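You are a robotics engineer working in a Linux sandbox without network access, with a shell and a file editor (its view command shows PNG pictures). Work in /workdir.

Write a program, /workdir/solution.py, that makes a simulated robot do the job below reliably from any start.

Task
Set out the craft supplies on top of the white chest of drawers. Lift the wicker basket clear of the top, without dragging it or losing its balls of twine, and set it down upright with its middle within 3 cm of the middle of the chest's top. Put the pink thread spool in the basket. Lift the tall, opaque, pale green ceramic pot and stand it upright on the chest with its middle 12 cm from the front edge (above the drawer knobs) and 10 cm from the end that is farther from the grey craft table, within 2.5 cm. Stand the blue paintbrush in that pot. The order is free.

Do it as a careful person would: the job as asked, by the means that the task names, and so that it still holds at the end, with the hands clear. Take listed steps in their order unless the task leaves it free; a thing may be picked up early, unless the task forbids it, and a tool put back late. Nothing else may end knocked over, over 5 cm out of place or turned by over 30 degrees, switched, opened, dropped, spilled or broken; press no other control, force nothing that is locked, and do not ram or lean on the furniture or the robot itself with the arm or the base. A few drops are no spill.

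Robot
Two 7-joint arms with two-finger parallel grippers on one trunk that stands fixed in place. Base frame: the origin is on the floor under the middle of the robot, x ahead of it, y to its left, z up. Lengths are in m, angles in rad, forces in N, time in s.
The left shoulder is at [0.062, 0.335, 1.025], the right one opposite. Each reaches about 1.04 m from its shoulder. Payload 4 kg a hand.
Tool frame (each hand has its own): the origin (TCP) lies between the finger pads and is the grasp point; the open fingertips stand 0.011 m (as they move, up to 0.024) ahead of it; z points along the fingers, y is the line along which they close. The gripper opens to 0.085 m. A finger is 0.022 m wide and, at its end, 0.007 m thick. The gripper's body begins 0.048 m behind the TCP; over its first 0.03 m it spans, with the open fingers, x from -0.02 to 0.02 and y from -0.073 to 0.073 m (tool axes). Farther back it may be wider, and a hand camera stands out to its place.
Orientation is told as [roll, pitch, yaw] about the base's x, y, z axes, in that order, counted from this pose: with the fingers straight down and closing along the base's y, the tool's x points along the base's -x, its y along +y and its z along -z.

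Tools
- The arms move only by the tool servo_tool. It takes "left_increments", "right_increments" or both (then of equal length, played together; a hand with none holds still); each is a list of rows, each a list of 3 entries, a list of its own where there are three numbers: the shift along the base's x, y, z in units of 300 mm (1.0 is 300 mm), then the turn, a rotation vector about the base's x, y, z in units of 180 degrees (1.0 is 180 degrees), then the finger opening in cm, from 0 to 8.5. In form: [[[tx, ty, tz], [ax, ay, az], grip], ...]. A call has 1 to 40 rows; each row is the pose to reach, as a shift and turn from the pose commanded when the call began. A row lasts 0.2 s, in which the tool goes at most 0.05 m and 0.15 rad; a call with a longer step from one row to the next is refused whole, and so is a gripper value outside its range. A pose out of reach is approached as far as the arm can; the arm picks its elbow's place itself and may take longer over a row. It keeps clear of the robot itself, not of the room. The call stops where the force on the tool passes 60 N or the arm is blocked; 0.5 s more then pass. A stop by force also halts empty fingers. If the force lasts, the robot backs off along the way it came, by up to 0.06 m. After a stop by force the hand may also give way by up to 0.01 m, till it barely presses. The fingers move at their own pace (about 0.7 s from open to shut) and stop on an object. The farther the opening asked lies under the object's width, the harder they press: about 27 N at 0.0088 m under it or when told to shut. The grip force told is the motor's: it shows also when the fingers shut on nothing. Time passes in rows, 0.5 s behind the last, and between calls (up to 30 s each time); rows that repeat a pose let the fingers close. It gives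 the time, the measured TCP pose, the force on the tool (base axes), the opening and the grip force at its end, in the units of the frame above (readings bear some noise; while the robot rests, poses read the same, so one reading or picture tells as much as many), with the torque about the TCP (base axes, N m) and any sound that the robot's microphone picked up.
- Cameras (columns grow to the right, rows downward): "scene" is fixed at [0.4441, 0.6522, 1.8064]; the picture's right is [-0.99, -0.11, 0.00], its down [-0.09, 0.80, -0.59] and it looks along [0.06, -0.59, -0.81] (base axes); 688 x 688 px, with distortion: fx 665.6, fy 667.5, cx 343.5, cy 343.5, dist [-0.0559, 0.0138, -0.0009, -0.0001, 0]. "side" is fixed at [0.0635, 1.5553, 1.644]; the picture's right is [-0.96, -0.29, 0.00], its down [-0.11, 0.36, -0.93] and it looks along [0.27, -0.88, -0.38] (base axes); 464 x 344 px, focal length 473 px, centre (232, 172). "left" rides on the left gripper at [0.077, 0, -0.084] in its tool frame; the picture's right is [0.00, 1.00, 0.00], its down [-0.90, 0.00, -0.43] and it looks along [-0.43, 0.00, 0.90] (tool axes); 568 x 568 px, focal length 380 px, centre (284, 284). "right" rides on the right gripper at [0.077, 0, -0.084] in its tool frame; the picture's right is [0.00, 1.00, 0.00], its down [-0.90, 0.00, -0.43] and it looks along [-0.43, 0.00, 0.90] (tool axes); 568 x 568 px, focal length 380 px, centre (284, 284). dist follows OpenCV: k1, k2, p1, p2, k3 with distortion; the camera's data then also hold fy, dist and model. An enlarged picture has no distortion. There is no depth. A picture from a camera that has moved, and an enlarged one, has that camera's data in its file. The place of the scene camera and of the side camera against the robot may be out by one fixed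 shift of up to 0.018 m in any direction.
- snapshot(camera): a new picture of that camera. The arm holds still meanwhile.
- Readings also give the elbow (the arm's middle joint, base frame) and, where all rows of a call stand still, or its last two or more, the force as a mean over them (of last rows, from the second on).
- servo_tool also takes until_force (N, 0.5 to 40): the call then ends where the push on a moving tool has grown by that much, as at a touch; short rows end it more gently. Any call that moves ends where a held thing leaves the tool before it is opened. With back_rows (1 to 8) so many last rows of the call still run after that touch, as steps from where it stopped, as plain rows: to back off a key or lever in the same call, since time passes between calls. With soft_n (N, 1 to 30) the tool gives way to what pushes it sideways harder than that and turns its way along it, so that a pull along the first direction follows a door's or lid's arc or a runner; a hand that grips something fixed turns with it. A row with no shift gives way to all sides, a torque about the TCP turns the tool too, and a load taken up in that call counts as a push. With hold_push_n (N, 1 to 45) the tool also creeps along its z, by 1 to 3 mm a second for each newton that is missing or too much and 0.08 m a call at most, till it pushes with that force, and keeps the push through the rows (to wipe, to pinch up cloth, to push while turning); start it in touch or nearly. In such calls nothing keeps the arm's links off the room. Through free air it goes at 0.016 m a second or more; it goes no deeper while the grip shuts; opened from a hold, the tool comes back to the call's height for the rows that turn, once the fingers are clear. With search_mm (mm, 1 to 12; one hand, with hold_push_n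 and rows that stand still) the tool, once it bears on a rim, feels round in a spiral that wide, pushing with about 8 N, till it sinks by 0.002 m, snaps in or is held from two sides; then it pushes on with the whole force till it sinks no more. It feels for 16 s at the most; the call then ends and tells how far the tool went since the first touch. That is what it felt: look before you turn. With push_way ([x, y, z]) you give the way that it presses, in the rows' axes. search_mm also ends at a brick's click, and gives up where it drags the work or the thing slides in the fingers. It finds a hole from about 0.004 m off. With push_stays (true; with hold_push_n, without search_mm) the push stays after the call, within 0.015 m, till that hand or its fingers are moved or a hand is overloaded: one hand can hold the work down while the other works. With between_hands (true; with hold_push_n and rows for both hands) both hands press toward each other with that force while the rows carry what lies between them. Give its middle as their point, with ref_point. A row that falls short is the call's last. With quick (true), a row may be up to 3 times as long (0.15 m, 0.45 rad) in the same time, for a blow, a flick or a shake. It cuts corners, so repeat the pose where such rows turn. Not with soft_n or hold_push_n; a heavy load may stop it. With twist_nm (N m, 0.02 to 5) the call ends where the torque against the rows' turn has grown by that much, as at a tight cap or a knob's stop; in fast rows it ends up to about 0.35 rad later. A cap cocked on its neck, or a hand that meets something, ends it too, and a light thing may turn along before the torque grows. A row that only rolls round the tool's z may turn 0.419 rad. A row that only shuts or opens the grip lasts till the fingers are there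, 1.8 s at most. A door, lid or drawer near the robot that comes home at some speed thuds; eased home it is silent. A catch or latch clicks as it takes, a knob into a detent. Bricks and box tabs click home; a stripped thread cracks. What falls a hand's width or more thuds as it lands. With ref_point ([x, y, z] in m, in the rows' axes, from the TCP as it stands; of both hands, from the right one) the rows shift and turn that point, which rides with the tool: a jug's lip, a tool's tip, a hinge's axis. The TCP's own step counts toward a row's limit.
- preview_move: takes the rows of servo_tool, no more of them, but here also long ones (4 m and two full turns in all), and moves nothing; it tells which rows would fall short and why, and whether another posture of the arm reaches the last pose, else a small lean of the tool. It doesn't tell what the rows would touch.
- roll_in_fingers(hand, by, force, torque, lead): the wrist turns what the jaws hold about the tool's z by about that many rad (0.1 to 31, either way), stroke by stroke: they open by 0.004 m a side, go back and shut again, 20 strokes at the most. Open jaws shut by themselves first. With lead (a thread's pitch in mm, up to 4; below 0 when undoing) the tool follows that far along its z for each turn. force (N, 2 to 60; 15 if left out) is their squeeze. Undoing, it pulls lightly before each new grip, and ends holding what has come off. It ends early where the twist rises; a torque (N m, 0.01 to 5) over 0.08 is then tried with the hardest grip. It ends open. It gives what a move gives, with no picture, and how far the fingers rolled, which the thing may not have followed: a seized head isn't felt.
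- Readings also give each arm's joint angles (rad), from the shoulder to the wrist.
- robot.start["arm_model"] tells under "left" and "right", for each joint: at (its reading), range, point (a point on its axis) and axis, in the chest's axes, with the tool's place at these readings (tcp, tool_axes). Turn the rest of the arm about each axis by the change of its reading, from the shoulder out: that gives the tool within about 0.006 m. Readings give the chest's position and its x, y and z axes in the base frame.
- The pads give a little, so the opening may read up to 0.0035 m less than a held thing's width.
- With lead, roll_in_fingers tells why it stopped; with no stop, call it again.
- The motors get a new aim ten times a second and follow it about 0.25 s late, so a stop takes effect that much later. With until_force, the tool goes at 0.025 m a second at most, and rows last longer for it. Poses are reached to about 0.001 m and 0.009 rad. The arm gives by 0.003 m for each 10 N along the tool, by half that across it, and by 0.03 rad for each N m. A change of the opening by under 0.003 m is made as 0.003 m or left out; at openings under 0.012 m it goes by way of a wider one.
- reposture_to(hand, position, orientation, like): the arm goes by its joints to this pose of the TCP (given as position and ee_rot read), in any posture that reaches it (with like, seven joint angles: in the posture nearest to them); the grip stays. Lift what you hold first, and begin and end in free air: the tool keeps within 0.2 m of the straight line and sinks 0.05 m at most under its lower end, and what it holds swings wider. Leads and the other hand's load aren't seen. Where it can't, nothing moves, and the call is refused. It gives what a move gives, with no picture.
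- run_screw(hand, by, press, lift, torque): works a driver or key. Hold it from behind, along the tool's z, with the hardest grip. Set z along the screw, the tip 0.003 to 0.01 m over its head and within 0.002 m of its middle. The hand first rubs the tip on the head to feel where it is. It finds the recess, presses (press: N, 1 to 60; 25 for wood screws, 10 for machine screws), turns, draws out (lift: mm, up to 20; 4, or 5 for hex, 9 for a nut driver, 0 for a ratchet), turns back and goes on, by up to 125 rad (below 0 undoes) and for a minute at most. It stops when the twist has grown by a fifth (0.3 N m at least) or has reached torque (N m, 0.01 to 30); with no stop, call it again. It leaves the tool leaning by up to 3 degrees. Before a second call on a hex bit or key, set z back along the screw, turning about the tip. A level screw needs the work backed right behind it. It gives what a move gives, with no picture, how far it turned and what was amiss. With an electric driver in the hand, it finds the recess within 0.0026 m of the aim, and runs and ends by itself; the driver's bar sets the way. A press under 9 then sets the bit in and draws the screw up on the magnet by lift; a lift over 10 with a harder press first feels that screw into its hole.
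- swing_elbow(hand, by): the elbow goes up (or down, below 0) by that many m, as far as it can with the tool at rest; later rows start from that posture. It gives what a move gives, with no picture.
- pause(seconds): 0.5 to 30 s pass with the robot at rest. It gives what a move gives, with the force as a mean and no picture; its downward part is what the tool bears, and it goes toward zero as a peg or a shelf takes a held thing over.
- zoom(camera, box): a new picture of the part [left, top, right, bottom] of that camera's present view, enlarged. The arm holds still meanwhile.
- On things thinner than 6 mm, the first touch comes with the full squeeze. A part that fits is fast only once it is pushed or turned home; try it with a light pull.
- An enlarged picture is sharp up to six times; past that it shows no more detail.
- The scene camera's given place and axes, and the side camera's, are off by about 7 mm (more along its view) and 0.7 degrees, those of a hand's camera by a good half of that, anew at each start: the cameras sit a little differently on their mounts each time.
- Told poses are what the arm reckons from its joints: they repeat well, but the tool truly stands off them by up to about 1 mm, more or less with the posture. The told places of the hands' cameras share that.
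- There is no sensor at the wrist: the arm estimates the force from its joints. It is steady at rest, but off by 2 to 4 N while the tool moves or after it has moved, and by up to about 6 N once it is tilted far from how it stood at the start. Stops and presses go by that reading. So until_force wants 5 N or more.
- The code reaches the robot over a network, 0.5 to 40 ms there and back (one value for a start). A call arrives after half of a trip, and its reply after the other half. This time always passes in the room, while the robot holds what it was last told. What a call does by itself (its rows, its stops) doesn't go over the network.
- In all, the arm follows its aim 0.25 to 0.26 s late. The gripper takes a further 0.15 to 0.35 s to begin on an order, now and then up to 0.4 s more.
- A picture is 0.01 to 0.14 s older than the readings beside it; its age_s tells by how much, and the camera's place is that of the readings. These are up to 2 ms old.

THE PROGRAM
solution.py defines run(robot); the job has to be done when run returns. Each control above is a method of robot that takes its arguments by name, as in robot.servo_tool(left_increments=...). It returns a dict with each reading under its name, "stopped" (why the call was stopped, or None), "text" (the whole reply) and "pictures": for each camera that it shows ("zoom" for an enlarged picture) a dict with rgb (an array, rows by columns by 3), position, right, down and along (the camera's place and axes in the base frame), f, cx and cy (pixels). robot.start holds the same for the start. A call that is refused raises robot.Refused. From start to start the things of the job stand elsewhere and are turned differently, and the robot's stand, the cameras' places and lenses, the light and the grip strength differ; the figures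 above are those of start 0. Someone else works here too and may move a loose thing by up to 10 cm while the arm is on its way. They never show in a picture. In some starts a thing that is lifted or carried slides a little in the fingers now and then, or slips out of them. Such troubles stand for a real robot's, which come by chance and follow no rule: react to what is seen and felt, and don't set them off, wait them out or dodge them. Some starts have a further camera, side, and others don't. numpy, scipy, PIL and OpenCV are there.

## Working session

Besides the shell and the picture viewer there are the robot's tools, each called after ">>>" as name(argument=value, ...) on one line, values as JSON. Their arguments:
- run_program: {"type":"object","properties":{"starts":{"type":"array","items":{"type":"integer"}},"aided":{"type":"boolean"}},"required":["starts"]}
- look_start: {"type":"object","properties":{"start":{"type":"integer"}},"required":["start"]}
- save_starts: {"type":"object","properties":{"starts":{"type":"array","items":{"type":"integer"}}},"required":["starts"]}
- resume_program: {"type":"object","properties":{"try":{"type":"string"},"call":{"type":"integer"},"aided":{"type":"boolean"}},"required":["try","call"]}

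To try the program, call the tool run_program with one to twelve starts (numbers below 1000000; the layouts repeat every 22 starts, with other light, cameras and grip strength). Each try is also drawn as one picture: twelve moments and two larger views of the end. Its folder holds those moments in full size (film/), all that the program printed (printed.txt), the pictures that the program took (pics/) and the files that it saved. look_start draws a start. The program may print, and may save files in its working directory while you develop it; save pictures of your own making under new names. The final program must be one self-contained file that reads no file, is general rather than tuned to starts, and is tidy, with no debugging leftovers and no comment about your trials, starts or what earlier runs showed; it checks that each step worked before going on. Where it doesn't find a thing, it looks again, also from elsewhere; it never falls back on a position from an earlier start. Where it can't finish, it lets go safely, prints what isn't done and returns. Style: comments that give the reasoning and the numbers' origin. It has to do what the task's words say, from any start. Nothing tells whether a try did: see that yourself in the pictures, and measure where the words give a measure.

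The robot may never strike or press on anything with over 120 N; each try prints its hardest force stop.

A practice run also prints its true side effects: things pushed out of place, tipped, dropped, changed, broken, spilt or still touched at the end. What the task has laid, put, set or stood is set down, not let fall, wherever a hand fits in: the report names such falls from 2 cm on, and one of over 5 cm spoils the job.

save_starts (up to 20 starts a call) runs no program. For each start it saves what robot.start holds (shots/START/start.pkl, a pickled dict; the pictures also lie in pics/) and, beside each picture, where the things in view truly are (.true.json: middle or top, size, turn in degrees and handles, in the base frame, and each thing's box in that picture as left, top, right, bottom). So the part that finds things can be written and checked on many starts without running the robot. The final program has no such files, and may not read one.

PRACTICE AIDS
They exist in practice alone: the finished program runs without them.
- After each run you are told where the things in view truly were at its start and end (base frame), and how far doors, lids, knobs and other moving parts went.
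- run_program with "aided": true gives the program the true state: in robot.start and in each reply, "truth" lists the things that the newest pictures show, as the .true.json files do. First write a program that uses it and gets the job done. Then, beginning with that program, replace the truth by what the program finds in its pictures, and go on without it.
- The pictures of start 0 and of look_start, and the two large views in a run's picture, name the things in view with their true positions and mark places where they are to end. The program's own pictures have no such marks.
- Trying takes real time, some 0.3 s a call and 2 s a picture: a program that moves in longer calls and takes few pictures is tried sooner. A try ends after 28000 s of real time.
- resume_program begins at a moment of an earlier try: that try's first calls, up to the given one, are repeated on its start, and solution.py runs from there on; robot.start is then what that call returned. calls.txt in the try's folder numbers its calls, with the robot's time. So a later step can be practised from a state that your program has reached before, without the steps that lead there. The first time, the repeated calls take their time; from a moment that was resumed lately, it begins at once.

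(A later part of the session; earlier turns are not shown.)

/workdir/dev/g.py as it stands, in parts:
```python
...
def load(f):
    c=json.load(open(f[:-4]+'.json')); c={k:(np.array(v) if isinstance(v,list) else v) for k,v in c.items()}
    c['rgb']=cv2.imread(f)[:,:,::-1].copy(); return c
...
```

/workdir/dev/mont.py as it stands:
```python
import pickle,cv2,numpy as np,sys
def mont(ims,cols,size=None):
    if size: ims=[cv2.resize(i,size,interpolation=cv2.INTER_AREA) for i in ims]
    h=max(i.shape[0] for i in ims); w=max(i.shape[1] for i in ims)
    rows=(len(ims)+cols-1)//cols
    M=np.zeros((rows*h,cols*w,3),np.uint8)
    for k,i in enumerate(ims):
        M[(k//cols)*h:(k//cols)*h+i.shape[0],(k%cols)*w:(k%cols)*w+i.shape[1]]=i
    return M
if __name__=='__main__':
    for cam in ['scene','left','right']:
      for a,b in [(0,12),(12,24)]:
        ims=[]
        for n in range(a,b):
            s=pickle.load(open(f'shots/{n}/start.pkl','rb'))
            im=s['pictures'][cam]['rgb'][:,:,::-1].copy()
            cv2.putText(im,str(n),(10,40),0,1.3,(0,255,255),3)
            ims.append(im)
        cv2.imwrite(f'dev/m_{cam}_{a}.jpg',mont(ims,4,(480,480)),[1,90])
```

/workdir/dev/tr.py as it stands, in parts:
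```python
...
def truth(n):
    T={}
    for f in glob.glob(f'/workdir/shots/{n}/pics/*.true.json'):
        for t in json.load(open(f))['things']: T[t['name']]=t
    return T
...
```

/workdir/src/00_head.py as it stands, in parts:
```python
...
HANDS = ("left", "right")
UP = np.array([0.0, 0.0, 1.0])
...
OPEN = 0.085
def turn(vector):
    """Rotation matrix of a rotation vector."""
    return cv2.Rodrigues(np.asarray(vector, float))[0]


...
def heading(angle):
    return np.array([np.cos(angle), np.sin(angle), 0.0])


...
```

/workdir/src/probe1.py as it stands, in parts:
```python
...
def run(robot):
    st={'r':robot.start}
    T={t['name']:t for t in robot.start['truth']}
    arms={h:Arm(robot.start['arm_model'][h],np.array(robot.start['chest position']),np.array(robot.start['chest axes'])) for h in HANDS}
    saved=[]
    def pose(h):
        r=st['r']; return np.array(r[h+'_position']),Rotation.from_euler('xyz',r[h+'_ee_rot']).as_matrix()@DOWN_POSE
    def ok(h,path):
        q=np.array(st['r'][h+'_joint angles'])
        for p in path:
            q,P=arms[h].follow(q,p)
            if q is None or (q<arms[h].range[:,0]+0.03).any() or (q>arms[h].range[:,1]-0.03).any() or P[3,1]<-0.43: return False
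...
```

>>> run_program(starts=[0,1,5,6,10,16], aided=true)

```text
start 0: the program ran to its end; ended at 36 s after 20 calls; force stops 0; side effects: none; picture: runs/005_start0/film.png
truly, at the start (base frame, m): wicker basket middle [0.74, 0.16, 0.925], turned -90.0 degrees; chest of drawers top top [0.66, 0.0, 0.86], turned -90.0 degrees; thread spool middle [0.451, 0.062, 0.881], turned -105.0 degrees; brush pot middle [0.505, 0.273, 0.915], turned 48.0 degrees; art brush middle [0.562, -0.113, 0.865], turned -176.0 degrees
truly, at the end (base frame, m): wicker basket middle [0.74, 0.16, 0.925], turned -90.0 degrees; chest of drawers top top [0.66, 0.0, 0.86], turned -90.0 degrees; thread spool middle [0.451, 0.062, 0.881], turned -105.0 degrees; brush pot middle [0.505, 0.273, 0.915], turned 48.0 degrees; art brush middle [0.562, -0.113, 0.865], turned -176.0 degrees; ball of twine middle [0.7, 0.1, 0.903], turned -10.0 degrees; ball of twine middle [0.785, 0.05, 0.903], turned 30.0 degrees; ball of twine middle [0.78, 0.18, 0.903], turned -50.0 degrees; ball of twine middle [0.7, 0.26, 0.903], turned -90.0 degrees; top chest drawer middle [0.594, 0.0, 0.732], slid to 0.0 (shut 0.0, open 0.343)
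truly, parts that move: top chest drawer slides from 0 (shut) to 343 (open) mm: 0 at the start, 0 to 0 on the way, 0 at the end; wide daylight lamp switch turns from -14 (shut) to 14 (open) degrees: 14 at the start, 14 to 14 on the way, 14 at the end
left [0.4344, 0.2199, 1.2938] [0.333, -0.007, -0.065, 1.134, 0.147, 1.655, -0.361] [0.0591, 0.336, 1.4461] None []
right [0.4352, -0.2001, 1.2944] [0.611, 0.014, 0.152, 1.11, 0.168, 1.672, -0.41] [0.069, -0.331, 1.4459] None []
right [0.3662, -0.2994, 1.2481] [0.576, -0.182, 0.328, 1.393, 0.115, 1.667, -0.211] [0.0011, -0.375, 1.4388] None []
left [0.3964, 0.0614, 1.0521] [0.592, 0.148, -0.316, 1.751, 0.375, 1.058, -1.058] [0.1129, 0.301, 1.4409] None []
left [0.4157, 0.2733, 1.078] [0.412, -0.309, 0.056, 2.236, 0.429, 0.593, -0.625] [-0.055, 0.386, 1.4261] None []
left [0.6745, 0.1599, 1.187] [0.417, 0.325, 0.049, 1.246, 0.281, 0.93, -0.475] [0.185, 0.28, 1.4243] None []
left [0.7057, 0.3345, 1.0611] [-0.045, 0.379, -0.047, 1.576, 0.026, 0.487, -0.014] [0.215, 0.3421, 1.4159] None []
left [0.4357, 0.3011, 1.2932] [0.014, -0.052, -0.079, 1.18, 0.028, 1.63, -0.086] [0.0371, 0.3361, 1.445] None []
right [0.5277, -0.1128, 1.0619] [0.63, 0.384, 0.223, 1.347, -0.005, 1.264, -0.429] [0.1921, -0.2409, 1.414] None []
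right [0.6357, -0.0149, 1.0617] [0.949, 0.49, 0.405, 1.426, 0.333, 0.709, -0.841] [0.181, -0.1702, 1.3951] None []

start 1: the program ran to its end; ended at 36 s after 20 calls; force stops 0; side effects: none; picture: runs/005_start1/film.png
truly, at the start (base frame, m): wicker basket middle [0.84, 0.265, 0.925], turned -90.0 degrees; chest of drawers top top [0.76, 0.0, 0.86], turned -90.0 degrees; thread spool middle [0.571, 0.131, 0.881], turned -180.0 degrees; brush pot middle [0.613, 0.299, 0.915], turned 92.0 degrees; art brush middle [0.599, -0.295, 0.865], turned -89.0 degrees
truly, at the end (base frame, m): wicker basket middle [0.84, 0.265, 0.925], turned -90.0 degrees; chest of drawers top top [0.76, 0.0, 0.86], turned -90.0 degrees; thread spool middle [0.571, 0.131, 0.881], turned -180.0 degrees; brush pot middle [0.613, 0.299, 0.915], turned 92.0 degrees; art brush middle [0.599, -0.295, 0.865], turned -89.0 degrees; ball of twine middle [0.8, 0.205, 0.903], turned -10.0 degrees; ball of twine middle [0.885, 0.155, 0.903], turned 30.0 degrees; ball of twine middle [0.88, 0.285, 0.903], turned -50.0 degrees; ball of twine middle [0.8, 0.365, 0.903], turned -90.0 degrees; top chest drawer middle [0.694, 0.0, 0.732], slid to 0.0 (shut 0.0, open 0.343)
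truly, parts that move: top chest drawer slides from 0 (shut) to 343 (open) mm: 0 at the start, 0 to 0 on the way, 0 at the end; wide daylight lamp switch turns from -14 (shut) to 14 (open) degrees: 14 at the start, 14 to 14 on the way, 14 at the end
left [0.5348, 0.2206, 1.2942] [0.394, 0.23, 0.166, 0.853, 0.049, 1.688, -0.227] [0.1518, 0.2982, 1.434] None []
right [0.5355, -0.1997, 1.2926] [0.597, 0.25, 0.41, 0.85, -0.017, 1.684, -0.22] [0.151, -0.275, 1.432] None []
right [0.3667, -0.3002, 1.2491] [0.609, -0.183, 0.347, 1.389, 0.129, 1.67, -0.227] [0.002, -0.3769, 1.4391] None []
left [0.5153, 0.1311, 1.0529] [0.574, 0.239, 0.075, 1.621, 0.183, 0.979, -0.579] [0.147, 0.2801, 1.4331] None []
left [0.5237, 0.2993, 1.078] [0.351, -0.054, 0.23, 2.046, 0.192, 0.463, -0.262] [0.0418, 0.3419, 1.445] None []
left [0.775, 0.2649, 1.1857] [0.258, 0.517, 0.274, 0.96, -0.112, 0.983, -0.035] [0.264, 0.2819, 1.39] None []
left [0.806, 0.4402, 1.062] [-0.152, 0.635, 0.098, 1.145, -0.311, 0.695, 0.387] [0.3061, 0.3729, 1.363] None []
left [0.5347, 0.2995, 1.2934] [0.195, 0.187, 0.157, 0.916, -0.005, 1.656, -0.056] [0.139, 0.3201, 1.4381] None []
right [0.5644, -0.2955, 1.0621] [0.417, 0.365, 0.515, 1.407, -0.199, 1.246, 0.098] [0.2021, -0.2741, 1.4172] None []
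right [0.7363, 0.0905, 1.0615] [0.904, 0.899, 0.588, 0.702, -0.052, 1.038, -0.637] [0.27, -0.0739, 1.2839] None []

start 5: the program ran to its end; ended at 34 s after 20 calls; force stops 0; side effects: none; picture: runs/005_start5/film.png
truly, at the start (base frame, m): wicker basket middle [0.79, 0.251, 0.925], turned -90.0 degrees; chest of drawers top top [0.71, 0.0, 0.86], turned -90.0 degrees; thread spool middle [0.623, 0.24, 0.881], turned 170.0 degrees; brush pot middle [0.547, 0.306, 0.915], turned -3.0 degrees; art brush middle [0.526, -0.091, 0.865], turned 60.0 degrees
truly, at the end (base frame, m): wicker basket middle [0.79, 0.251, 0.925], turned -90.0 degrees; chest of drawers top top [0.71, 0.0, 0.86], turned -90.0 degrees; thread spool middle [0.623, 0.24, 0.881], turned 170.0 degrees; brush pot middle [0.547, 0.306, 0.915], turned -3.0 degrees; art brush middle [0.526, -0.091, 0.865], turned 60.0 degrees; ball of twine middle [0.75, 0.191, 0.903], turned -10.0 degrees; ball of twine middle [0.835, 0.141, 0.903], turned 30.0 degrees; ball of twine middle [0.83, 0.271, 0.903], turned -50.0 degrees; ball of twine middle [0.75, 0.351, 0.903], turned -90.0 degrees; top chest drawer middle [0.644, 0.0, 0.732], slid to 0.0 (shut 0.0, open 0.343)
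truly, parts that move: top chest drawer slides from 0 (shut) to 343 (open) mm: 0 at the start, 0 to 0 on the way, 0 at the end; wide daylight lamp switch turns from -14 (shut) to 14 (open) degrees: 14 at the start, 14 to 14 on the way, 14 at the end
left [0.4847, 0.2203, 1.2924] [0.36, 0.101, 0.026, 1.023, 0.122, 1.648, -0.304] [0.1021, 0.3202, 1.443] None []
right [0.4852, -0.2003, 1.2942] [0.604, 0.12, 0.265, 0.997, 0.098, 1.663, -0.318] [0.106, -0.3051, 1.4421] None []
right [0.3679, -0.2996, 1.2478] [0.609, -0.185, 0.346, 1.395, 0.131, 1.662, -0.227] [0.002, -0.3779, 1.439] None []
left [0.5684, 0.2398, 1.0538] [0.26, 0.265, 0.051, 1.585, 0.08, 0.955, -0.25] [0.1681, 0.307, 1.4309] None []
left [0.4567, 0.3057, 1.0771] [0.209, -0.22, 0.079, 2.185, 0.201, 0.49, -0.272] [-0.0281, 0.3539, 1.4358] None []
left [0.7253, 0.2511, 1.1858] [0.211, 0.389, 0.082, 1.15, 0.073, 0.92, -0.171] [0.2179, 0.3021, 1.4139] None []
left [0.7555, 0.4264, 1.0615] [-0.234, 0.511, -0.065, 1.363, -0.159, 0.581, 0.291] [0.259, 0.3829, 1.3921] None []
left [0.485, 0.2997, 1.2935] [0.037, 0.063, -0.072, 1.065, 0.052, 1.628, -0.096] [0.0861, 0.3339, 1.445] None []
right [0.4905, -0.0905, 1.0623] [0.702, 0.33, 0.197, 1.424, 0.024, 1.239, -0.527] [0.1681, -0.246, 1.4231] None []
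right [0.6859, 0.0748, 1.0615] [0.911, 0.728, 0.354, 0.995, 0.246, 0.916, -0.805] [0.2371, -0.1108, 1.3381] None []

start 6: the program ran to its end; ended at 35 s after 20 calls; force stops 0; side effects: none; picture: runs/005_start6/film.png
truly, at the start (base frame, m): wicker basket middle [0.74, 0.172, 0.925], turned -90.0 degrees; chest of drawers top top [0.66, 0.0, 0.86], turned -90.0 degrees; thread spool middle [0.466, 0.059, 0.881], turned 175.0 degrees; brush pot middle [0.564, 0.288, 0.915], turned -1.0 degrees; art brush middle [0.644, -0.146, 0.865], turned -74.0 degrees
truly, at the end (base frame, m): wicker basket middle [0.74, 0.172, 0.925], turned -90.0 degrees; thread spool middle [0.466, 0.059, 0.881], turned 175.0 degrees; brush pot middle [0.564, 0.288, 0.915], turned -1.0 degrees; art brush middle [0.644, -0.146, 0.865], turned -74.0 degrees; ball of twine middle [0.7, 0.112, 0.903], turned -10.0 degrees; ball of twine middle [0.785, 0.062, 0.903], turned 30.0 degrees; ball of twine middle [0.78, 0.192, 0.903], turned -50.0 degrees; ball of twine middle [0.7, 0.272, 0.903], turned -90.0 degrees; top chest drawer middle [0.594, 0.0, 0.732], slid to 0.0 (shut 0.0, open 0.343)
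truly, parts that move: top chest drawer slides from 0 (shut) to 343 (open) mm: 0 at the start, 0 to 0 on the way, 0 at the end; wide daylight lamp switch turns from -14 (shut) to 14 (open) degrees: 14 at the start, 14 to 14 on the way, 14 at the end
left [0.4348, 0.2198, 1.2927] [0.609, -0.01, 0.206, 1.14, 0.154, 1.658, -0.365] [0.0599, 0.3361, 1.446] None []
right [0.4353, -0.2001, 1.2929] [0.574, 0.009, 0.11, 1.122, 0.175, 1.66, -0.417] [0.067, -0.3319, 1.4459] None []
right [0.3671, -0.3004, 1.2491] [0.525, -0.176, 0.3, 1.386, 0.101, 1.669, -0.195] [0.0012, -0.3709, 1.4388] None []
left [0.4108, 0.0583, 1.0531] [0.89, 0.155, 0.065, 1.728, 0.288, 1.031, -0.946] [0.1061, 0.2821, 1.4401] None []
left [0.4745, 0.289, 1.0776] [0.618, -0.19, 0.363, 2.155, 0.447, 0.517, -0.555] [0.0001, 0.3803, 1.438] None []
left [0.6754, 0.1722, 1.1864] [0.625, 0.323, 0.398, 1.267, 0.077, 0.904, -0.316] [0.174, 0.2552, 1.4232] None []
left [0.7058, 0.3463, 1.0615] [0.112, 0.379, 0.215, 1.581, -0.248, 0.503, 0.236] [0.216, 0.3181, 1.4149] None []
left [0.4343, 0.3002, 1.2926] [0.332, -0.066, 0.188, 1.194, 0.072, 1.628, -0.127] [0.0372, 0.344, 1.445] None []
right [0.6088, -0.1462, 1.0625] [0.487, 0.538, 0.258, 1.103, -0.089, 1.349, -0.264] [0.254, -0.2329, 1.3851] None []
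right [0.6366, -0.0046, 1.0626] [1.007, 0.517, 0.483, 1.398, 0.264, 0.719, -0.801] [0.1779, -0.1559, 1.389] None []

start 10: the program ran to its end; ended at 36 s after 20 calls; force stops 0; side effects: none; picture: runs/005_start10/film.png
truly, at the start (base frame, m): wicker basket middle [0.79, 0.24, 0.925], turned -90.0 degrees; chest of drawers top top [0.71, 0.0, 0.86], turned -90.0 degrees; thread spool middle [0.531, 0.0, 0.881], turned -162.0 degrees; brush pot middle [0.595, 0.361, 0.915], turned -180.0 degrees; art brush middle [0.553, -0.172, 0.865], turned 165.0 degrees
truly, at the end (base frame, m): wicker basket middle [0.79, 0.24, 0.925], turned -90.0 degrees; chest of drawers top top [0.71, 0.0, 0.86], turned -90.0 degrees; thread spool middle [0.531, 0.0, 0.881], turned -162.0 degrees; brush pot middle [0.595, 0.361, 0.915], turned -180.0 degrees; art brush middle [0.553, -0.172, 0.865], turned 165.0 degrees; ball of twine middle [0.75, 0.18, 0.903], turned -10.0 degrees; ball of twine middle [0.835, 0.13, 0.903], turned 30.0 degrees; ball of twine middle [0.83, 0.26, 0.903], turned -50.0 degrees; ball of twine middle [0.75, 0.34, 0.903], turned -90.0 degrees; top chest drawer middle [0.644, 0.0, 0.732], slid to 0.0 (shut 0.0, open 0.343)
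truly, parts that move: top chest drawer slides from 0 (shut) to 343 (open) mm: 0 at the start, 0 to 0 on the way, 0 at the end; wide daylight lamp switch turns from -14 (shut) to 14 (open) degrees: 14 at the start, 14 to 14 on the way, 14 at the end
left [0.4846, 0.2206, 1.2938] [0.243, 0.112, -0.112, 1.007, 0.14, 1.662, -0.318] [0.106, 0.3239, 1.443] None []
right [0.4853, -0.2, 1.2935] [0.579, 0.127, 0.234, 0.988, 0.106, 1.674, -0.325] [0.1091, -0.3041, 1.4421] None []
right [0.3668, -0.3001, 1.2491] [0.571, -0.187, 0.323, 1.396, 0.119, 1.658, -0.215] [-0.001, -0.3759, 1.4389] None []
left [0.4764, 0.0002, 1.0529] [0.651, 0.374, -0.244, 1.447, 0.4, 1.129, -1.011] [0.185, 0.242, 1.4168] None []
left [0.5046, 0.361, 1.0775] [0.164, -0.103, 0.274, 2.093, -0.127, 0.461, 0.225] [0.02, 0.342, 1.4441] None []
left [0.7257, 0.2394, 1.1863] [0.323, 0.393, 0.218, 1.152, 0.024, 0.913, -0.168] [0.216, 0.2841, 1.4131] None []
left [0.7556, 0.4143, 1.0614] [-0.15, 0.504, 0.037, 1.374, -0.241, 0.585, 0.332] [0.26, 0.3659, 1.393] None []
left [0.484, 0.3006, 1.2934] [0.129, 0.061, 0.044, 1.065, 0.031, 1.634, -0.077] [0.0861, 0.3321, 1.445] None []
right [0.5186, -0.1721, 1.0616] [0.565, 0.305, 0.278, 1.464, -0.035, 1.218, -0.3] [0.171, -0.2661, 1.4259] None []
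right [0.6857, 0.0656, 1.0624] [0.934, 0.717, 0.412, 1.026, 0.206, 0.897, -0.78] [0.2301, -0.11, 1.34] None []

start 16: the program ran to its end; ended at 35 s after 20 calls; force stops 0; side effects: none; picture: runs/005_start16/film.png
truly, at the start (base frame, m): wicker basket middle [0.84, 0.163, 0.925], turned -90.0 degrees; chest of drawers top top [0.76, 0.0, 0.86], turned -90.0 degrees; thread spool middle [0.566, 0.313, 0.881], turned 72.0 degrees; brush pot middle [0.637, 0.339, 0.915], turned -5.0 degrees; art brush middle [0.623, -0.186, 0.865], turned -30.0 degrees
truly, at the end (base frame, m): wicker basket middle [0.84, 0.163, 0.925], turned -90.0 degrees; chest of drawers top top [0.76, 0.0, 0.86], turned -90.0 degrees; thread spool middle [0.566, 0.313, 0.881], turned 72.0 degrees; brush pot middle [0.637, 0.339, 0.915], turned -5.0 degrees; art brush middle [0.623, -0.186, 0.865], turned -30.0 degrees; ball of twine middle [0.8, 0.103, 0.903], turned -10.0 degrees; ball of twine middle [0.885, 0.053, 0.903], turned 30.0 degrees; ball of twine middle [0.88, 0.183, 0.903], turned -50.0 degrees; ball of twine middle [0.8, 0.263, 0.903], turned -90.0 degrees; top chest drawer middle [0.694, 0.0, 0.732], slid to 0.0 (shut 0.0, open 0.343)
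truly, parts that move: wide daylight lamp switch turns from -14 (shut) to 14 (open) degrees: 14 at the start, 14 to 14 on the way, 14 at the end; top chest drawer slides from 0 (shut) to 343 (open) mm: 0 at the start, 0 to 0 on the way, 0 at the end
left [0.5351, 0.2189, 1.2936] [0.422, 0.236, 0.206, 0.85, 0.035, 1.689, -0.22] [0.1529, 0.2939, 1.434] None []
right [0.5353, -0.2006, 1.2939] [0.592, 0.257, 0.403, 0.833, -0.01, 1.7, -0.223] [0.1541, -0.274, 1.4312] None []
right [0.3672, -0.3, 1.2485] [0.607, -0.188, 0.344, 1.396, 0.133, 1.662, -0.232] [0.0009, -0.378, 1.4389] None []
left [0.5101, 0.3133, 1.0532] [0.267, 0.103, 0.243, 1.792, -0.009, 0.895, -0.024] [0.1048, 0.323, 1.4431] None []
left [0.5472, 0.3386, 1.0782] [0.222, 0.0, 0.26, 1.997, -0.061, 0.452, 0.087] [0.063, 0.3349, 1.4462] None []
left [0.7754, 0.1634, 1.1852] [0.424, 0.585, 0.265, 0.845, 0.017, 1.049, -0.265] [0.2749, 0.2391, 1.3748] None []
left [0.806, 0.3377, 1.0619] [0.049, 0.609, 0.119, 1.19, -0.131, 0.651, 0.099] [0.301, 0.324, 1.3699] None []
left [0.535, 0.2997, 1.2929] [0.175, 0.18, 0.136, 0.929, -0.01, 1.642, -0.051] [0.1361, 0.322, 1.439] None []
right [0.5876, -0.1861, 1.062] [0.531, 0.461, 0.407, 1.25, -0.159, 1.295, -0.148] [0.226, -0.2391, 1.4012] None []
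right [0.7358, -0.0127, 1.0619] [0.824, 0.698, 0.506, 1.084, 0.01, 0.796, -0.525] [0.25, -0.1339, 1.345] None []
```

```bash
cd /workdir; cat > dev/vm.py <<'E'
import sys,pickle; sys.path.insert(0,'/workdir/dev')
from g import *; from mont import mont
ims=[]
for d in sys.argv[1:]:
    T,S=pickle.load(open(d+'/views.pkl','rb'))
    ims+=[c['rgb'][:,:,::-1].copy() for tag,h,c,p in S[2:]]
cv2.imwrite('/workdir/dev/a.jpg',mont(ims,4,(480,480)),[1,90])
E
python3 dev/vm.py runs/005_start1 runs/005_start5
```

```text
(no output)
```

View /workdir/dev/a.jpg

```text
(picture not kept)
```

```bash
cd /workdir; cat > src/10_view.py <<'E'


# ---------------------------------------------------------------- pictures

class View:
    """One picture with its camera; `fix` is a shift and a turn in the camera's own axes."""

    def __init__(self, picture, fix=np.zeros(6)):
        self.picture = picture
        self.rgb = cv2.GaussianBlur(picture["rgb"].astype(np.float32), (0, 0), 0.7)
        self.f = np.array([picture["f"], picture.get("fy", picture["f"])])
        self.centre = np.array([picture["cx"], picture["cy"]]) - 0.5
        self.dist = np.array(picture.get("dist", np.zeros(5)), float)
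        self.usable = np.ones(self.rgb.shape[:2], np.uint8)
        self.mount(fix)

    def mount(self, fix):
        told = np.stack([self.picture[key] for key in ("right", "down", "along")], axis=1)
        self.position = np.array(self.picture["position"]) + told @ fix[:3]
        self.axes = told @ turn(fix[3:])

    def project(self, points):
        local = (points - self.position) @ self.axes
        flat = local[..., :2] / np.maximum(local[..., 2:], 1e-3)
        radius = np.minimum((flat ** 2).sum(axis=-1, keepdims=True), 1.0)
        return self.centre + self.f * flat * (1 + radius * (self.dist[0] + radius * self.dist[1]))

    def on_level(self, pixels, height):
        """Where the rays of these pixels meet the level plane at this height."""
        flat = (np.asarray(pixels, float) - self.centre) / self.f
        radius = (flat ** 2).sum(axis=-1, keepdims=True)
        flat = flat / (1 + radius * (self.dist[0] + radius * self.dist[1]))
        rays = np.concatenate([flat, np.ones_like(radius)], axis=-1) @ self.axes.T
        return self.position + rays * (height - self.position[2]) / np.minimum(rays[..., 2:], -1e-3)

    def sees(self, points):
        return sample(self.usable, self.project(points), cv2.INTER_NEAREST) > 0

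    def scale(self, point):
        """Pixels to the metre at this point."""
        return self.f[0] / max((point - self.position) @ self.axes[:, 2], 1e-3)


def sample(image, pixels, method=cv2.INTER_LINEAR):
    """Image values at an array of pixels of any shape; 0 outside the image."""
    flat = pixels.reshape(-1, 2).astype(np.float32)
    count = len(flat)
    grid = np.concatenate([flat, np.zeros((-count % 1024 + 1024, 2), np.float32)]).reshape(-1, 1024, 2)
    values = cv2.remap(image, grid, None, method)
    return values.reshape(-1, *image.shape[2:])[:count].reshape(*pixels.shape[:-1], *image.shape[2:])


def stroke(start, end, count):
    """Outline samples (point, tangent) along a straight edge."""
    start, end = np.asarray(start, float), np.asarray(end, float)
    points = start + (end - start) * ((np.arange(count) + 0.5) / count)[:, None]
    return np.stack([points, np.broadcast_to((end - start) / np.linalg.norm(end - start), points.shape)], axis=1)


def outline_pixels(view, outline):
    """Pixels of outline samples and their normals, which point to the left of the edge's run."""
    pixels = view.project(outline[..., 0, :])
    run = view.project(outline[..., 0, :] + 1e-3 * outline[..., 1, :]) - pixels
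    run /= np.linalg.norm(run, axis=-1, keepdims=True) + 1e-9
    return pixels, np.stack([run[..., 1], -run[..., 0]], axis=-1)


def edge_support(view, channel, outline, full, width=1.5):
    """For each sample, 0..1: how clearly the channel rises to the left of it (1 from `full` on)."""
    pixels, normals = outline_pixels(view, outline)
    rise = sample(channel, pixels + width * normals) - sample(channel, pixels - width * normals)
    seen = sample(view.usable, pixels, cv2.INTER_NEAREST)
    return np.clip(rise / full, -0.3, 1.0) * seen


def fit_outline(sights, guess, prior, spread, reaches=(4, 2)):
    """Least squares of model outlines against the edges near them.

    Each sight is (view, channel, least rise, outline of the parameters). Gives the parameters
    and the share of the samples in view that ended within a pixel of an edge.
    """
    values = np.array(guess, float)
    for reach in reaches:
        steps = np.arange(-reach - 1, reach + 1.01, 0.5)
        found, in_view = [], 0
        for view, channel, least, model in sights:
            pixels, normals = outline_pixels(view, model(values))
            across = pixels[:, None] + steps[:, None] * normals[:, None]
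            profile = sample(channel, across)
            rise = profile[:, 4:] - profile[:, :-4]
            peak = np.clip(rise.argmax(axis=1), 1, rise.shape[1] - 2)
            before, best, after = (rise[np.arange(len(peak)), peak + k] for k in (-1, 0, 1))
            offset = steps[peak + 2] + 0.25 * (before - after) / np.minimum(before + after - 2 * best, -1e-6)
            seen = sample(view.usable, across, cv2.INTER_NEAREST).min(axis=1) > 0
            good = seen & (best > least) & (best >= np.maximum(before, after))
            in_view += seen.sum()
            found.append((view, model, good, (pixels + offset[:, None] * normals)[good], normals[good]))

        def misses(trial):
            parts = [((view.project(model(trial)[good, 0]) - edge) * normals).sum(axis=1)
                     for view, model, good, edge, normals in found]
            return np.concatenate(parts + [0.5 * (trial - prior) / spread])

        result = least_squares(misses, values, loss="soft_l1", f_scale=0.7, x_scale=spread, max_nfev=15)
        values = result.x
    return values, (np.abs(result.fun[:-len(values)]) < 1.0).sum() / max(in_view, 1)


def brightness(view):
    """Log brightness: an edge is as strong in shadow as in light."""
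    return np.log(view.rgb.mean(axis=2) + 12.0)


def pad_outline():
    """Edges of the two open finger pads in the tool frame, brighter side on the left.

    The pad is 22 mm wide and 37.5 mm long and ends 11 mm ahead of the TCP. Its dark rubber,
    2 mm thick, lies on a grey plate of 5 mm, behind which the black finger begins.
    """
    face, plate, back, tip, root = OPEN / 2, OPEN / 2 + 0.002, OPEN / 2 + 0.0072, 0.011, -0.0265
    one = np.concatenate([
        stroke([-0.011, face, root + 0.004], [-0.011, face, tip - 0.004], 24),
        stroke([-0.008, face, tip], [0.008, face, tip], 16),
        stroke([0.011, face + 0.001, tip], [0.011, back - 0.001, tip], 8),
        stroke([0.011, plate, tip - 0.002], [0.011, plate, root + 0.002], 24),
        stroke([0.011, back, root + 0.002], [0.011, back, -0.003], 16),
        stroke([0.011, plate + 0.001, root], [0.011, back - 0.001, root], 6)])
    return np.concatenate([one, one * [[1, -1, 1], [-1, 1, -1]]])


def calibrate_on_pads(view, pose):
    """How a hand camera truly sits on its mount, from where it sees its own open fingers."""
    pads = pad_outline() @ pose[1].T
    pads[:, 0] += pose[0]
    view.mount(np.zeros(6))
    channel = brightness(view)

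    def seen_from(fix):
        # Moving the pads against the camera shows the same as moving the camera.
        moved = (pads - [view.position, np.zeros(3)]) @ view.axes
        moved[:, 0] -= fix[:3]
        return moved @ turn(fix[3:]) @ view.axes.T + [view.position, np.zeros(3)]

    shift = np.zeros(3)
    for span, step, width in ((0.016, 0.001, 3.0), (0.0012, 0.0003, 1.5)):
        grid = shift + np.array(list(itertools.product(np.arange(-span, span + 1e-6, step), repeat=3)))
        trials = np.repeat(pads[None, ::2], len(grid), axis=0)
        trials[:, :, 0] -= (grid @ view.axes.T)[:, None]
        shift = grid[edge_support(view, channel, trials, 0.4, width).mean(axis=1).argmax()]
    # The mounts are said to vary by about 4 mm and 0.4 degrees.
    spread = np.array([0.004] * 3 + [0.0025] * 3)
    return fit_outline([(view, channel, 0.08, seen_from)], np.r_[shift, 0, 0, 0], np.zeros(6), spread, (3, 2))
E
cat > dev/build.sh <<'E'
#!/bin/bash
cd /workdir; cat src/[0-9]*.py > dev/sol.py
E
chmod +x dev/build.sh; dev/build.sh
cat > dev/cal.py <<'E'
import sys,time; sys.path.insert(0,'/workdir/dev')
from sol import *; from tr import *; from g import rot
np.set_printoptions(precision=2,suppress=True,linewidth=200)
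F=[];RES=[]
for n in range(40):
    s=start(n)
    for h in HANDS:
        v=View(s['pictures'][h]); pose=(np.array(s[h+'_position']),rot(s[h+'_ee_rot']))
        t=time.time(); fix,q=calibrate_on_pads(v,pose); F.append(np.r_[fix*1000,q])
        if n<8 or q<0.7: print(n,h,fix*1000,round(q,2),round(time.time()-t,2))
        v.mount(fix); pads=pad_outline()@pose[1].T; pads[:,0]+=pose[0]
        px,nr=outline_pixels(v,pads); st=np.arange(-5,5.01,.25); pr=sample(brightness(v),px[:,None]+st[:,None]*nr[:,None]); RES.append(pr[:,8:]-pr[:,:-8])
F=np.array(F); print(F.mean(0),F.std(0),F[:,6].min())
R=np.mean(RES,0); k=0
for rep in range(2):
  for c in (24,16,8,24,16,6):
    for part in (R[k:k+c//2],R[k+c//2:k+c]):
        m=part.mean(0); print('%.2f(%.2f)'%(st[4:-4][m.argmax()],m.max()),end=' ')
    k+=c; print('|',end=' ')
  print()
E
python3 dev/cal.py
```

```text
0 left [ 4.22 -2.09 -8.53  4.2   4.4  -2.87] 0.54 1.95
0 right [-3.22  3.17 -3.28  0.92  3.18 -0.93] 0.63 1.39
1 left [-1.96 -1.27 11.89 13.74 -0.57  4.01] 0.62 1.27
1 right [-4.26 -1.08 -7.63 -1.83 -3.9  -2.64] 0.62 1.63
2 left [-0.19  3.29  2.31  4.58 -9.52  3.77] 0.72 1.47
2 right [ 2.04  4.66 -5.66 16.02  1.87 -5.77] 0.6 1.32
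3 left [ 3.53  2.68 -5.69  0.68  5.86  1.46] 0.58 1.65
3 right [-6.65 -0.66  0.06  3.66 -8.82 -1.54] 0.65 1.43
4 left [-2.82  1.97 -2.07 18.02  2.16  3.48] 0.66 1.29
4 right [-1.08  4.14  2.47  6.6   2.01 -1.46] 0.62 1.48
5 left [ 0.38  1.51  3.45 14.84 -1.48  1.52] 0.53 1.29
5 right [ -0.02  -4.05   3.42  -0.32 -12.22   2.15] 0.63 1.46
6 left [-0.89 -1.73  6.35  1.55 -1.02  1.73] 0.63 1.4
6 right [ 2.35  1.01  2.51 -3.57 -0.27 -3.56] 0.64 1.33
7 left [-1.13 -1.14  8.61 12.05 -2.12 -2.76] 0.65 1.58
7 right [  1.35  -1.59 -11.85  15.6   11.45   0.8 ] 0.64 1.6
8 left [ 1.39 -0.82 -1.08 23.08 -0.1   2.09] 0.61 1.44
8 right [ 1.51 -2.7  -6.69 -4.36 -0.89  2.3 ] 0.6 1.27
9 left [ 1.35  1.86  1.19 18.28 -2.15  0.27] 0.63 1.57
9 right [ 0.03 -2.7  -5.89 14.73  4.32  2.63] 0.66 1.22
10 left [-0.8  -3.24 -1.75 -0.14 -3.71 -2.29] 0.57 1.22
10 right [-3.27 -0.23 -1.82 10.79  2.63 -4.99] 0.6 1.25
11 left [-1.77 -0.81  0.78 18.5   0.23  3.02] 0.64 1.01
11 right [-1.81  1.86 -3.22 10.75  0.08 -2.09] 0.69 1.09
12 left [ 1.29  0.55 -5.97  8.66  6.98 -1.65] 0.61 1.02
12 right [ 6.    4.99  3.81  5.14  0.65 -1.57] 0.65 1.01
13 left [2.41 0.9  0.73 2.88 6.19 4.71] 0.59 1.11
13 right [-1.05  0.16 -0.49  6.9   4.75 -1.57] 0.62 1.22
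14 left [-1.19  1.55  6.44 -1.68  7.31 -0.31] 0.57 1.14
14 right [-3.03  1.95 -1.08 12.52  5.65 -3.02] 0.63 1.54
15 left [ 1.38  0.75 -8.76 16.04 -2.22  3.8 ] 0.66 1.22
15 right [ 1.17  4.54 -0.06 10.18  5.29 -2.66] 0.61 1.62
16 left [-2.75 -1.99 -1.5   5.3  -3.85  5.01] 0.68 1.39
16 right [-0.4   2.03 -7.38 20.33  2.01 -2.45] 0.59 1.23
17 left [  0.29  -1.34   6.35   6.05 -17.84   7.04] 0.57 1.55
17 right [-0.92  1.51 -1.29  9.73 -3.43 -2.63] 0.61 1.37
18 left [-2.3   4.99 -9.1  33.29  1.3  -1.84] 0.55 1.25
18 right [ 1.4   0.34  0.94  5.26 -3.83 -4.13] 0.63 1.44
19 left [ 1.11  2.47  0.75 20.89  8.89 -0.76] 0.64 1.28
19 right [-2.06 -4.83  6.82  6.6   6.32  1.32] 0.63 1.42
20 left [-1.01  3.12 -1.06 14.88  3.48  6.99] 0.61 1.41
20 right [-8.05  0.44  2.22 19.27  1.39  0.07] 0.59 1.23
21 left [-0.34  2.15  6.24  1.28  4.54  1.25] 0.59 1.42
21 right [-0.16  1.56  4.93  4.3  -3.1   3.74] 0.62 1.54
22 left [ 2.72  0.22 -3.38  1.44 -0.75  1.55] 0.56 1.3
22 right [ 1.12  0.48 -1.82  5.35  0.69 -5.1 ] 0.61 1.53
23 left [ 4.1  -0.71 -9.88 18.27 -9.55 10.26] 0.63 1.61
23 right [  2.4   -3.58   7.65   6.4  -10.78   6.  ] 0.67 1.46
24 left [ 5.1   0.69  3.95 13.33 -5.69 -1.65] 0.62 1.48
24 right [ 3.73  0.02  4.29  0.2  -7.84 -2.97] 0.65 1.56
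25 left [  1.14  -5.27  -1.92  -0.16 -11.1    8.38] 0.61 1.48
25 right [ -1.12  -1.52   2.8    3.76 -17.06   3.21] 0.69 1.31
26 left [ 5.55 -2.71  4.96  1.69 -5.3   0.43] 0.56 1.56
26 right [-4.13  0.81 -7.11 11.86  1.5  -3.87] 0.64 1.21
27 left [ 0.14  1.22  4.18  3.88 -2.37  2.7 ] 0.6 1.2
27 right [ 0.19  2.76 -1.72 13.09  1.95  2.31] 0.62 1.45
28 left [-0.29  3.    3.04 -0.32 15.48  0.7 ] 0.56 1.19
28 right [ 4.31  0.16  1.36  9.34 -0.18 -1.38] 0.65 1.7
29 left [ 0.3   1.06  2.83 15.35 -1.19  2.09] 0.7 1.42
29 right [-5.51  1.17 -4.72 16.65  8.55 -5.48] 0.6 1.23
30 left [-1.37  1.03  5.   16.92  0.66  2.78] 0.64 1.37
30 right [ 1.4  -0.19  4.62 16.51  1.42 -5.02] 0.64 1.44
31 left [ 0.28 -0.4   6.34  2.95  5.8   2.81] 0.54 1.23
31 right [-2.72  1.78 -1.63 17.94  2.49 -1.97] 0.6 1.58
32 left [-2.93 -2.48  1.92  8.62 -3.14  5.18] 0.62 1.33
32 right [-2.47  2.65  5.49 13.24  1.6  -5.78] 0.62 1.21
33 left [-2.84 -3.56 -2.52  1.54  0.47 -2.51] 0.56 1.34
33 right [ 0.19 -3.97  0.7  13.03 -0.34 -1.41] 0.65 0.99
34 left [-3.14 -1.59  0.56  7.63 -6.13  1.14] 0.7 1.23
34 right [ 0.05 -1.54  5.06 12.53  0.86 -2.56] 0.67 1.02
35 left [ 2.36  1.83  2.29 19.23 -0.02  1.34] 0.6 1.21
35 right [ 1.89  0.83 -3.66  9.14 -0.7  -5.18] 0.63 1.03
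36 left [-0.57 -4.55  7.97  0.95 -6.24  0.27] 0.55 1.24
36 right [-3.49 -2.23 -3.25  3.92 -0.26 -4.62] 0.65 0.99
37 left [-0.24  1.17  5.32  9.87 -1.46 -0.76] 0.61 1.45
37 right [ 2.97  3.74  0.24 -0.19  0.12 -4.06] 0.63 1.34
38 left [-0.15  2.05  2.43 19.88 -0.81  9.58] 0.62 1.34
38 right [-2.04  0.23  7.82 -1.03  3.93 -0.07] 0.61 1.35
39 left [  2.44   3.   -10.63  11.64  -2.69   8.6 ] 0.63 1.17
39 right [  4.47  -2.89  -6.63   3.08 -21.21   5.38] 0.69 1.79
[-0.08  0.26  0.15  8.92 -0.59  0.38  0.62] [2.68 2.4  5.09 7.46 6.12 3.75 0.04] 0.526595744680851
-1.50(0.62) -1.50(0.55) | -0.50(0.65) -0.50(0.71) | -4.00(0.45) -4.00(0.16) | -0.25(0.68) -0.50(0.67) | 0.25(0.70) 0.00(0.66) | 0.50(0.46) 1.25(0.49) | 
-1.75(0.94) -1.75(0.82) | -0.50(0.85) -0.50(0.90) | -4.00(0.55) -4.00(0.24) | -0.25(0.69) -0.50(0.68) | 0.25(0.69) 0.00(0.66) | 1.00(0.36) 1.25(0.43) | 
```

```bash
cd /workdir; cat > dev/cal2.py <<'E'
import sys,time; sys.path.insert(0,'/workdir/dev')
import sol
from sol import *; from tr import *; from g import rot
np.set_printoptions(precision=2,suppress=True,linewidth=200)
names='far face tip plate_n_y back root near_r near_p'.split()
d0=np.array([-0.0103,0.0425,0.011,0.0445,0.0497,-0.0265,0.011,0.011])
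def outl(d):
    far,face,tip,plate,back,root,nr,npl=d
    one = np.concatenate([
        stroke([far, face, -0.0225], [far, face, 0.006], 24),
        stroke([-0.007, face, tip], [0.007, face, tip], 16),
        stroke([nr, plate-0.001, tip], [nr, plate+0.0005, tip], 4),
        stroke([npl, plate, 0.009], [npl, plate, -0.0245], 24),
        stroke([npl, back, -0.0245], [npl, back, -0.003], 16),
        stroke([npl, plate+0.001, root], [npl, back-0.001, root], 6)])
    one[40:44,1]*=1
    return np.concatenate([one, one * [[1, -1, 1], [-1, 1, -1]]])
V=[]
for n in range(40):
    s=start(n)
    for h in HANDS: V.append((View(s['pictures'][h]),(np.array(s[h+'_position']),rot(s[h+'_ee_rot']))))
d=d0.copy(); sol.pad_outline=lambda:outl(d)
F=np.array([calibrate_on_pads(v,p)[0] for v,p in V])
def world(d,pose):
    o=outl(d)@pose[1].T; o[:,0]+=pose[0]; return o
for it in range(4):
    obs=[]
    for (v,p),f in zip(V,F):
        v.mount(f); px,nr=outline_pixels(v,world(d,p)); st=np.arange(-3.5,3.51,.1)
        pr=sample(brightness(v),px[:,None]+st[:,None]*nr[:,None]); r=pr[:,20:]-pr[:,:-20]; k=r.argmax(1)
        good=(r.max(1)>0.12)&(k>0)&(k<r.shape[1]-1); obs.append((good,px+st[k+10][:,None]*nr,nr))
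    free=[0,2,3,4,5,7]
    def res1(i,f,dd):
        v,p=V[i]; v.mount(f); g,e,nr=obs[i]
        return np.r_[(((v.project(world(dd,p)[:,0])-e)*nr).sum(1)*g), f/[.0027,.0027,.005,.005,.005,.005]*2]
    def res(x):
        dd=d.copy(); dd[free]=x[:len(free)]; dd[6]=dd[7]
        return np.concatenate([res1(i,x[len(free)+6*i:][:6],dd) for i in range(len(V))])
    from scipy.sparse import lil_matrix
    m=len(outl(d))+6; S=lil_matrix((m*len(V),len(free)+6*len(V)),dtype=int); S[:,:len(free)]=1
    for i in range(len(V)): S[m*i:m*i+m,len(free)+6*i:len(free)+6*i+6]=1
    r=least_squares(res,np.r_[d[free],F.ravel()],jac_sparsity=S,x_scale=1e-3,loss='soft_l1',f_scale=1.0,max_nfev=40)
    d[free]=r.x[:len(free)]; d[6]=d[7]; F=r.x[len(free):].reshape(-1,6)
    print(dict(zip(names,(d*1000).round(2).tolist())),F.mean(0)*1000,F.std(0)*1000)
E=r.fun.reshape(len(V),m); G=np.array([o[0] for o in obs]); k=0
for rep in range(2):
  for c in (24,16,4,24,16,6):
    for a,b in ((k,k+c//2),(k+c//2,k+c)): print('%.2f/%.2f(%.1f)'%(np.median(E[:,a:b][G[:,a:b]]),E[:,a:b][G[:,a:b]].std(),G[:,a:b].mean()),end=' ')
    k+=c; print('|',end=' ')
  print()
E
time python3 dev/cal2.py
```

```text
{'far': -10.44, 'face': 42.5, 'tip': 10.3, 'plate_n_y': 44.1, 'back': 49.37, 'root': -26.81, 'near_r': 10.93, 'near_p': 10.93} [-0.25  0.01  0.25  0.23  0.38 -1.02] [2.52 2.21 5.05 1.71 2.57 4.78]
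{'far': -10.1, 'face': 42.5, 'tip': 9.81, 'plate_n_y': 44.14, 'back': 49.42, 'root': -27.12, 'near_r': 11.22, 'near_p': 11.22} [-0.25 -0.08 -0.33  0.19  0.39 -1.1 ] [2.55 2.21 5.04 1.59 2.54 5.09]
{'far': -10.08, 'face': 42.5, 'tip': 9.75, 'plate_n_y': 44.2, 'back': 49.48, 'root': -27.07, 'near_r': 11.15, 'near_p': 11.15} [-0.24 -0.08 -0.38  0.23  0.33 -1.08] [2.55 2.21 5.05 1.61 2.55 5.07]
{'far': -10.07, 'face': 42.5, 'tip': 9.74, 'plate_n_y': 44.2, 'back': 49.48, 'root': -27.08, 'near_r': 11.16, 'near_p': 11.16} [-0.25 -0.08 -0.4   0.23  0.35 -1.1 ] [2.55 2.21 5.06 1.75 2.57 5.06]
-0.10/0.36(1.0) 0.00/0.39(0.9) | -0.01/0.35(0.8) -0.03/0.31(0.9) | 0.65/1.12(0.1) 1.04/0.90(0.1) | 0.00/0.31(0.9) -0.08/0.27(1.0) | 0.01/0.23(1.0) 0.09/0.22(1.0) | 0.11/0.88(0.8) -0.11/0.43(0.9) | 
0.08/0.33(1.0) 0.03/0.33(1.0) | 0.01/0.30(1.0) -0.00/0.28(1.0) | 1.75/0.00(0.0) 1.75/0.00(0.0) | 0.09/0.40(0.9) -0.01/0.31(1.0) | -0.08/0.21(1.0) -0.02/0.21(1.0) | 0.00/0.86(0.8) -0.12/0.36(1.0) | 
real	2m0.385s
user	1m46.989s
sys	0m24.941s
```

```bash
cd /workdir; python3 - <<'E'
s=open('src/10_view.py').read()
a=s.index('def pad_outline'); b=s.index('def calibrate_on_pads')
s=s[:a]+'''def pad_outline():
    """Edges of the two open finger pads in the tool frame, brighter side on the left.

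    Sizes are measured on the gripper: the pad's dark rubber lies on a grey plate, behind which
    the black finger begins. The rubber's edges are rounded, so they show 1 mm inside the
    22 mm width and the 11 mm tip.
    """
    face, plate, back = OPEN / 2, 0.0442, 0.0495
    near, far, tip, root = 0.0112, -0.0101, 0.0097, -0.0271
    one = np.concatenate([
        stroke([far, face, -0.0225], [far, face, 0.006], 24),
        stroke([-0.007, face, tip], [0.007, face, tip], 16),
        stroke([near, plate, 0.009], [near, plate, -0.0245], 24),
        stroke([near, back, -0.0245], [near, back, -0.003], 16),
        stroke([near, plate + 0.001, root], [near, back - 0.001, root], 6)])
    return np.concatenate([one, one * [[1, -1, 1], [-1, 1, -1]]])


'''+s[b:]
s=s.replace("spread = np.array([0.004] * 3 + [0.0025] * 3)","spread = np.array([0.003, 0.003, 0.005, 0.002, 0.002, 0.003])")
open('src/10_view.py','w').write(s)
E
dev/build.sh
cat > dev/data.py <<'E'
import sys,pickle,glob,os; sys.path.insert(0,'/workdir/dev')
from sol import *; from tr import *; from g import rot
np.set_printoptions(precision=2,suppress=True,linewidth=200)
def probe_views():
    for d in sorted(glob.glob('/workdir/runs/*/views.pkl')):
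        T,S=pickle.load(open(d,'rb')); cf=d+'.fix'
        if not os.path.exists(cf): pickle.dump({h:calibrate_on_pads(View(c),p)[0] for tag,h,c,p in S[:2]},open(cf,'wb'))
        fix=pickle.load(open(cf,'rb'))
        yield d.split('/')[-2],T,[(tag,h,View(c,fix[h]),p) for tag,h,c,p in S]
def shot_views(ns):
    for n in ns:
        s=start(n); cf=f'/workdir/shots/{n}/fix.pkl'
        if not os.path.exists(cf): pickle.dump({h:calibrate_on_pads(View(s['pictures'][h]),(np.array(s[h+'_position']),rot(s[h+'_ee_rot']))) for h in HANDS},open(cf,'wb'))
        fix=pickle.load(open(cf,'rb'))
        yield n,truth(n),s,fix
E
cat > dev/meas.py <<'E'
from data import *
from mont import mont
print(min(f[h][1] for n,T,s,f in shot_views(range(40)) for h in HANDS))
def circ(c,r,z): a=np.linspace(0,6.283,60); return np.c_[c[0]+r*np.cos(a),c[1]+r*np.sin(a),np.full(60,z)]
def rect(c,a,b,z): return np.array([[c[0]+i*a,c[1]+j*b,z] for i,j in ((1,1),(1,-1),(-1,-1),(-1,1),(1,1))])
ims=[]
for name,T,S in probe_views():
    if name[-2:] not in ('t0','t6'): continue
    for tag,h,v,p in S[2:]:
        if tag not in ('brush pot','basket','brush'): continue
        k=1.4; im=cv2.resize((255*(v.picture['rgb'][:440,:,::-1]/255.)**.8).astype(np.uint8),None,fx=k,fy=k,interpolation=cv2.INTER_CUBIC)
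        def dr(P,c=(0,255,0)): cv2.polylines(im,[(((v.project(P)+.5)*k-.5)*8).astype(np.int32)],False,c,1,cv2.LINE_AA,3)
        dr(circ(T['brush pot']['centre'],.037,.97)); dr(circ(T['brush pot']['centre'],.037,.86)); dr(circ(T['thread spool']['centre'],.014,.903))
        dr(rect(T['chest of drawers top']['top'],.225,.4,.86)); dr(rect(T['wicker basket']['centre'],.125,.18,.985),(255,0,255)); dr(rect(T['wicker basket']['centre'],.1,.155,.86),(255,255,0))
        b=T['art brush']; d=heading(np.radians(b['yaw'])); n=np.cross(UP,d)
        for u in (-.1125,0,.05,.1125): dr(np.array([b['centre']+d*u+n*.01,b['centre']+d*u-n*.01]),(0,0,255))
        ims.append(im)
cv2.imwrite('/workdir/dev/a.jpg',mont([ims[i] for i in (0,3,1,4,2,5)],2),[1,90])
E
cd dev; python3 meas.py
```

```text
0.7965116279069767
```

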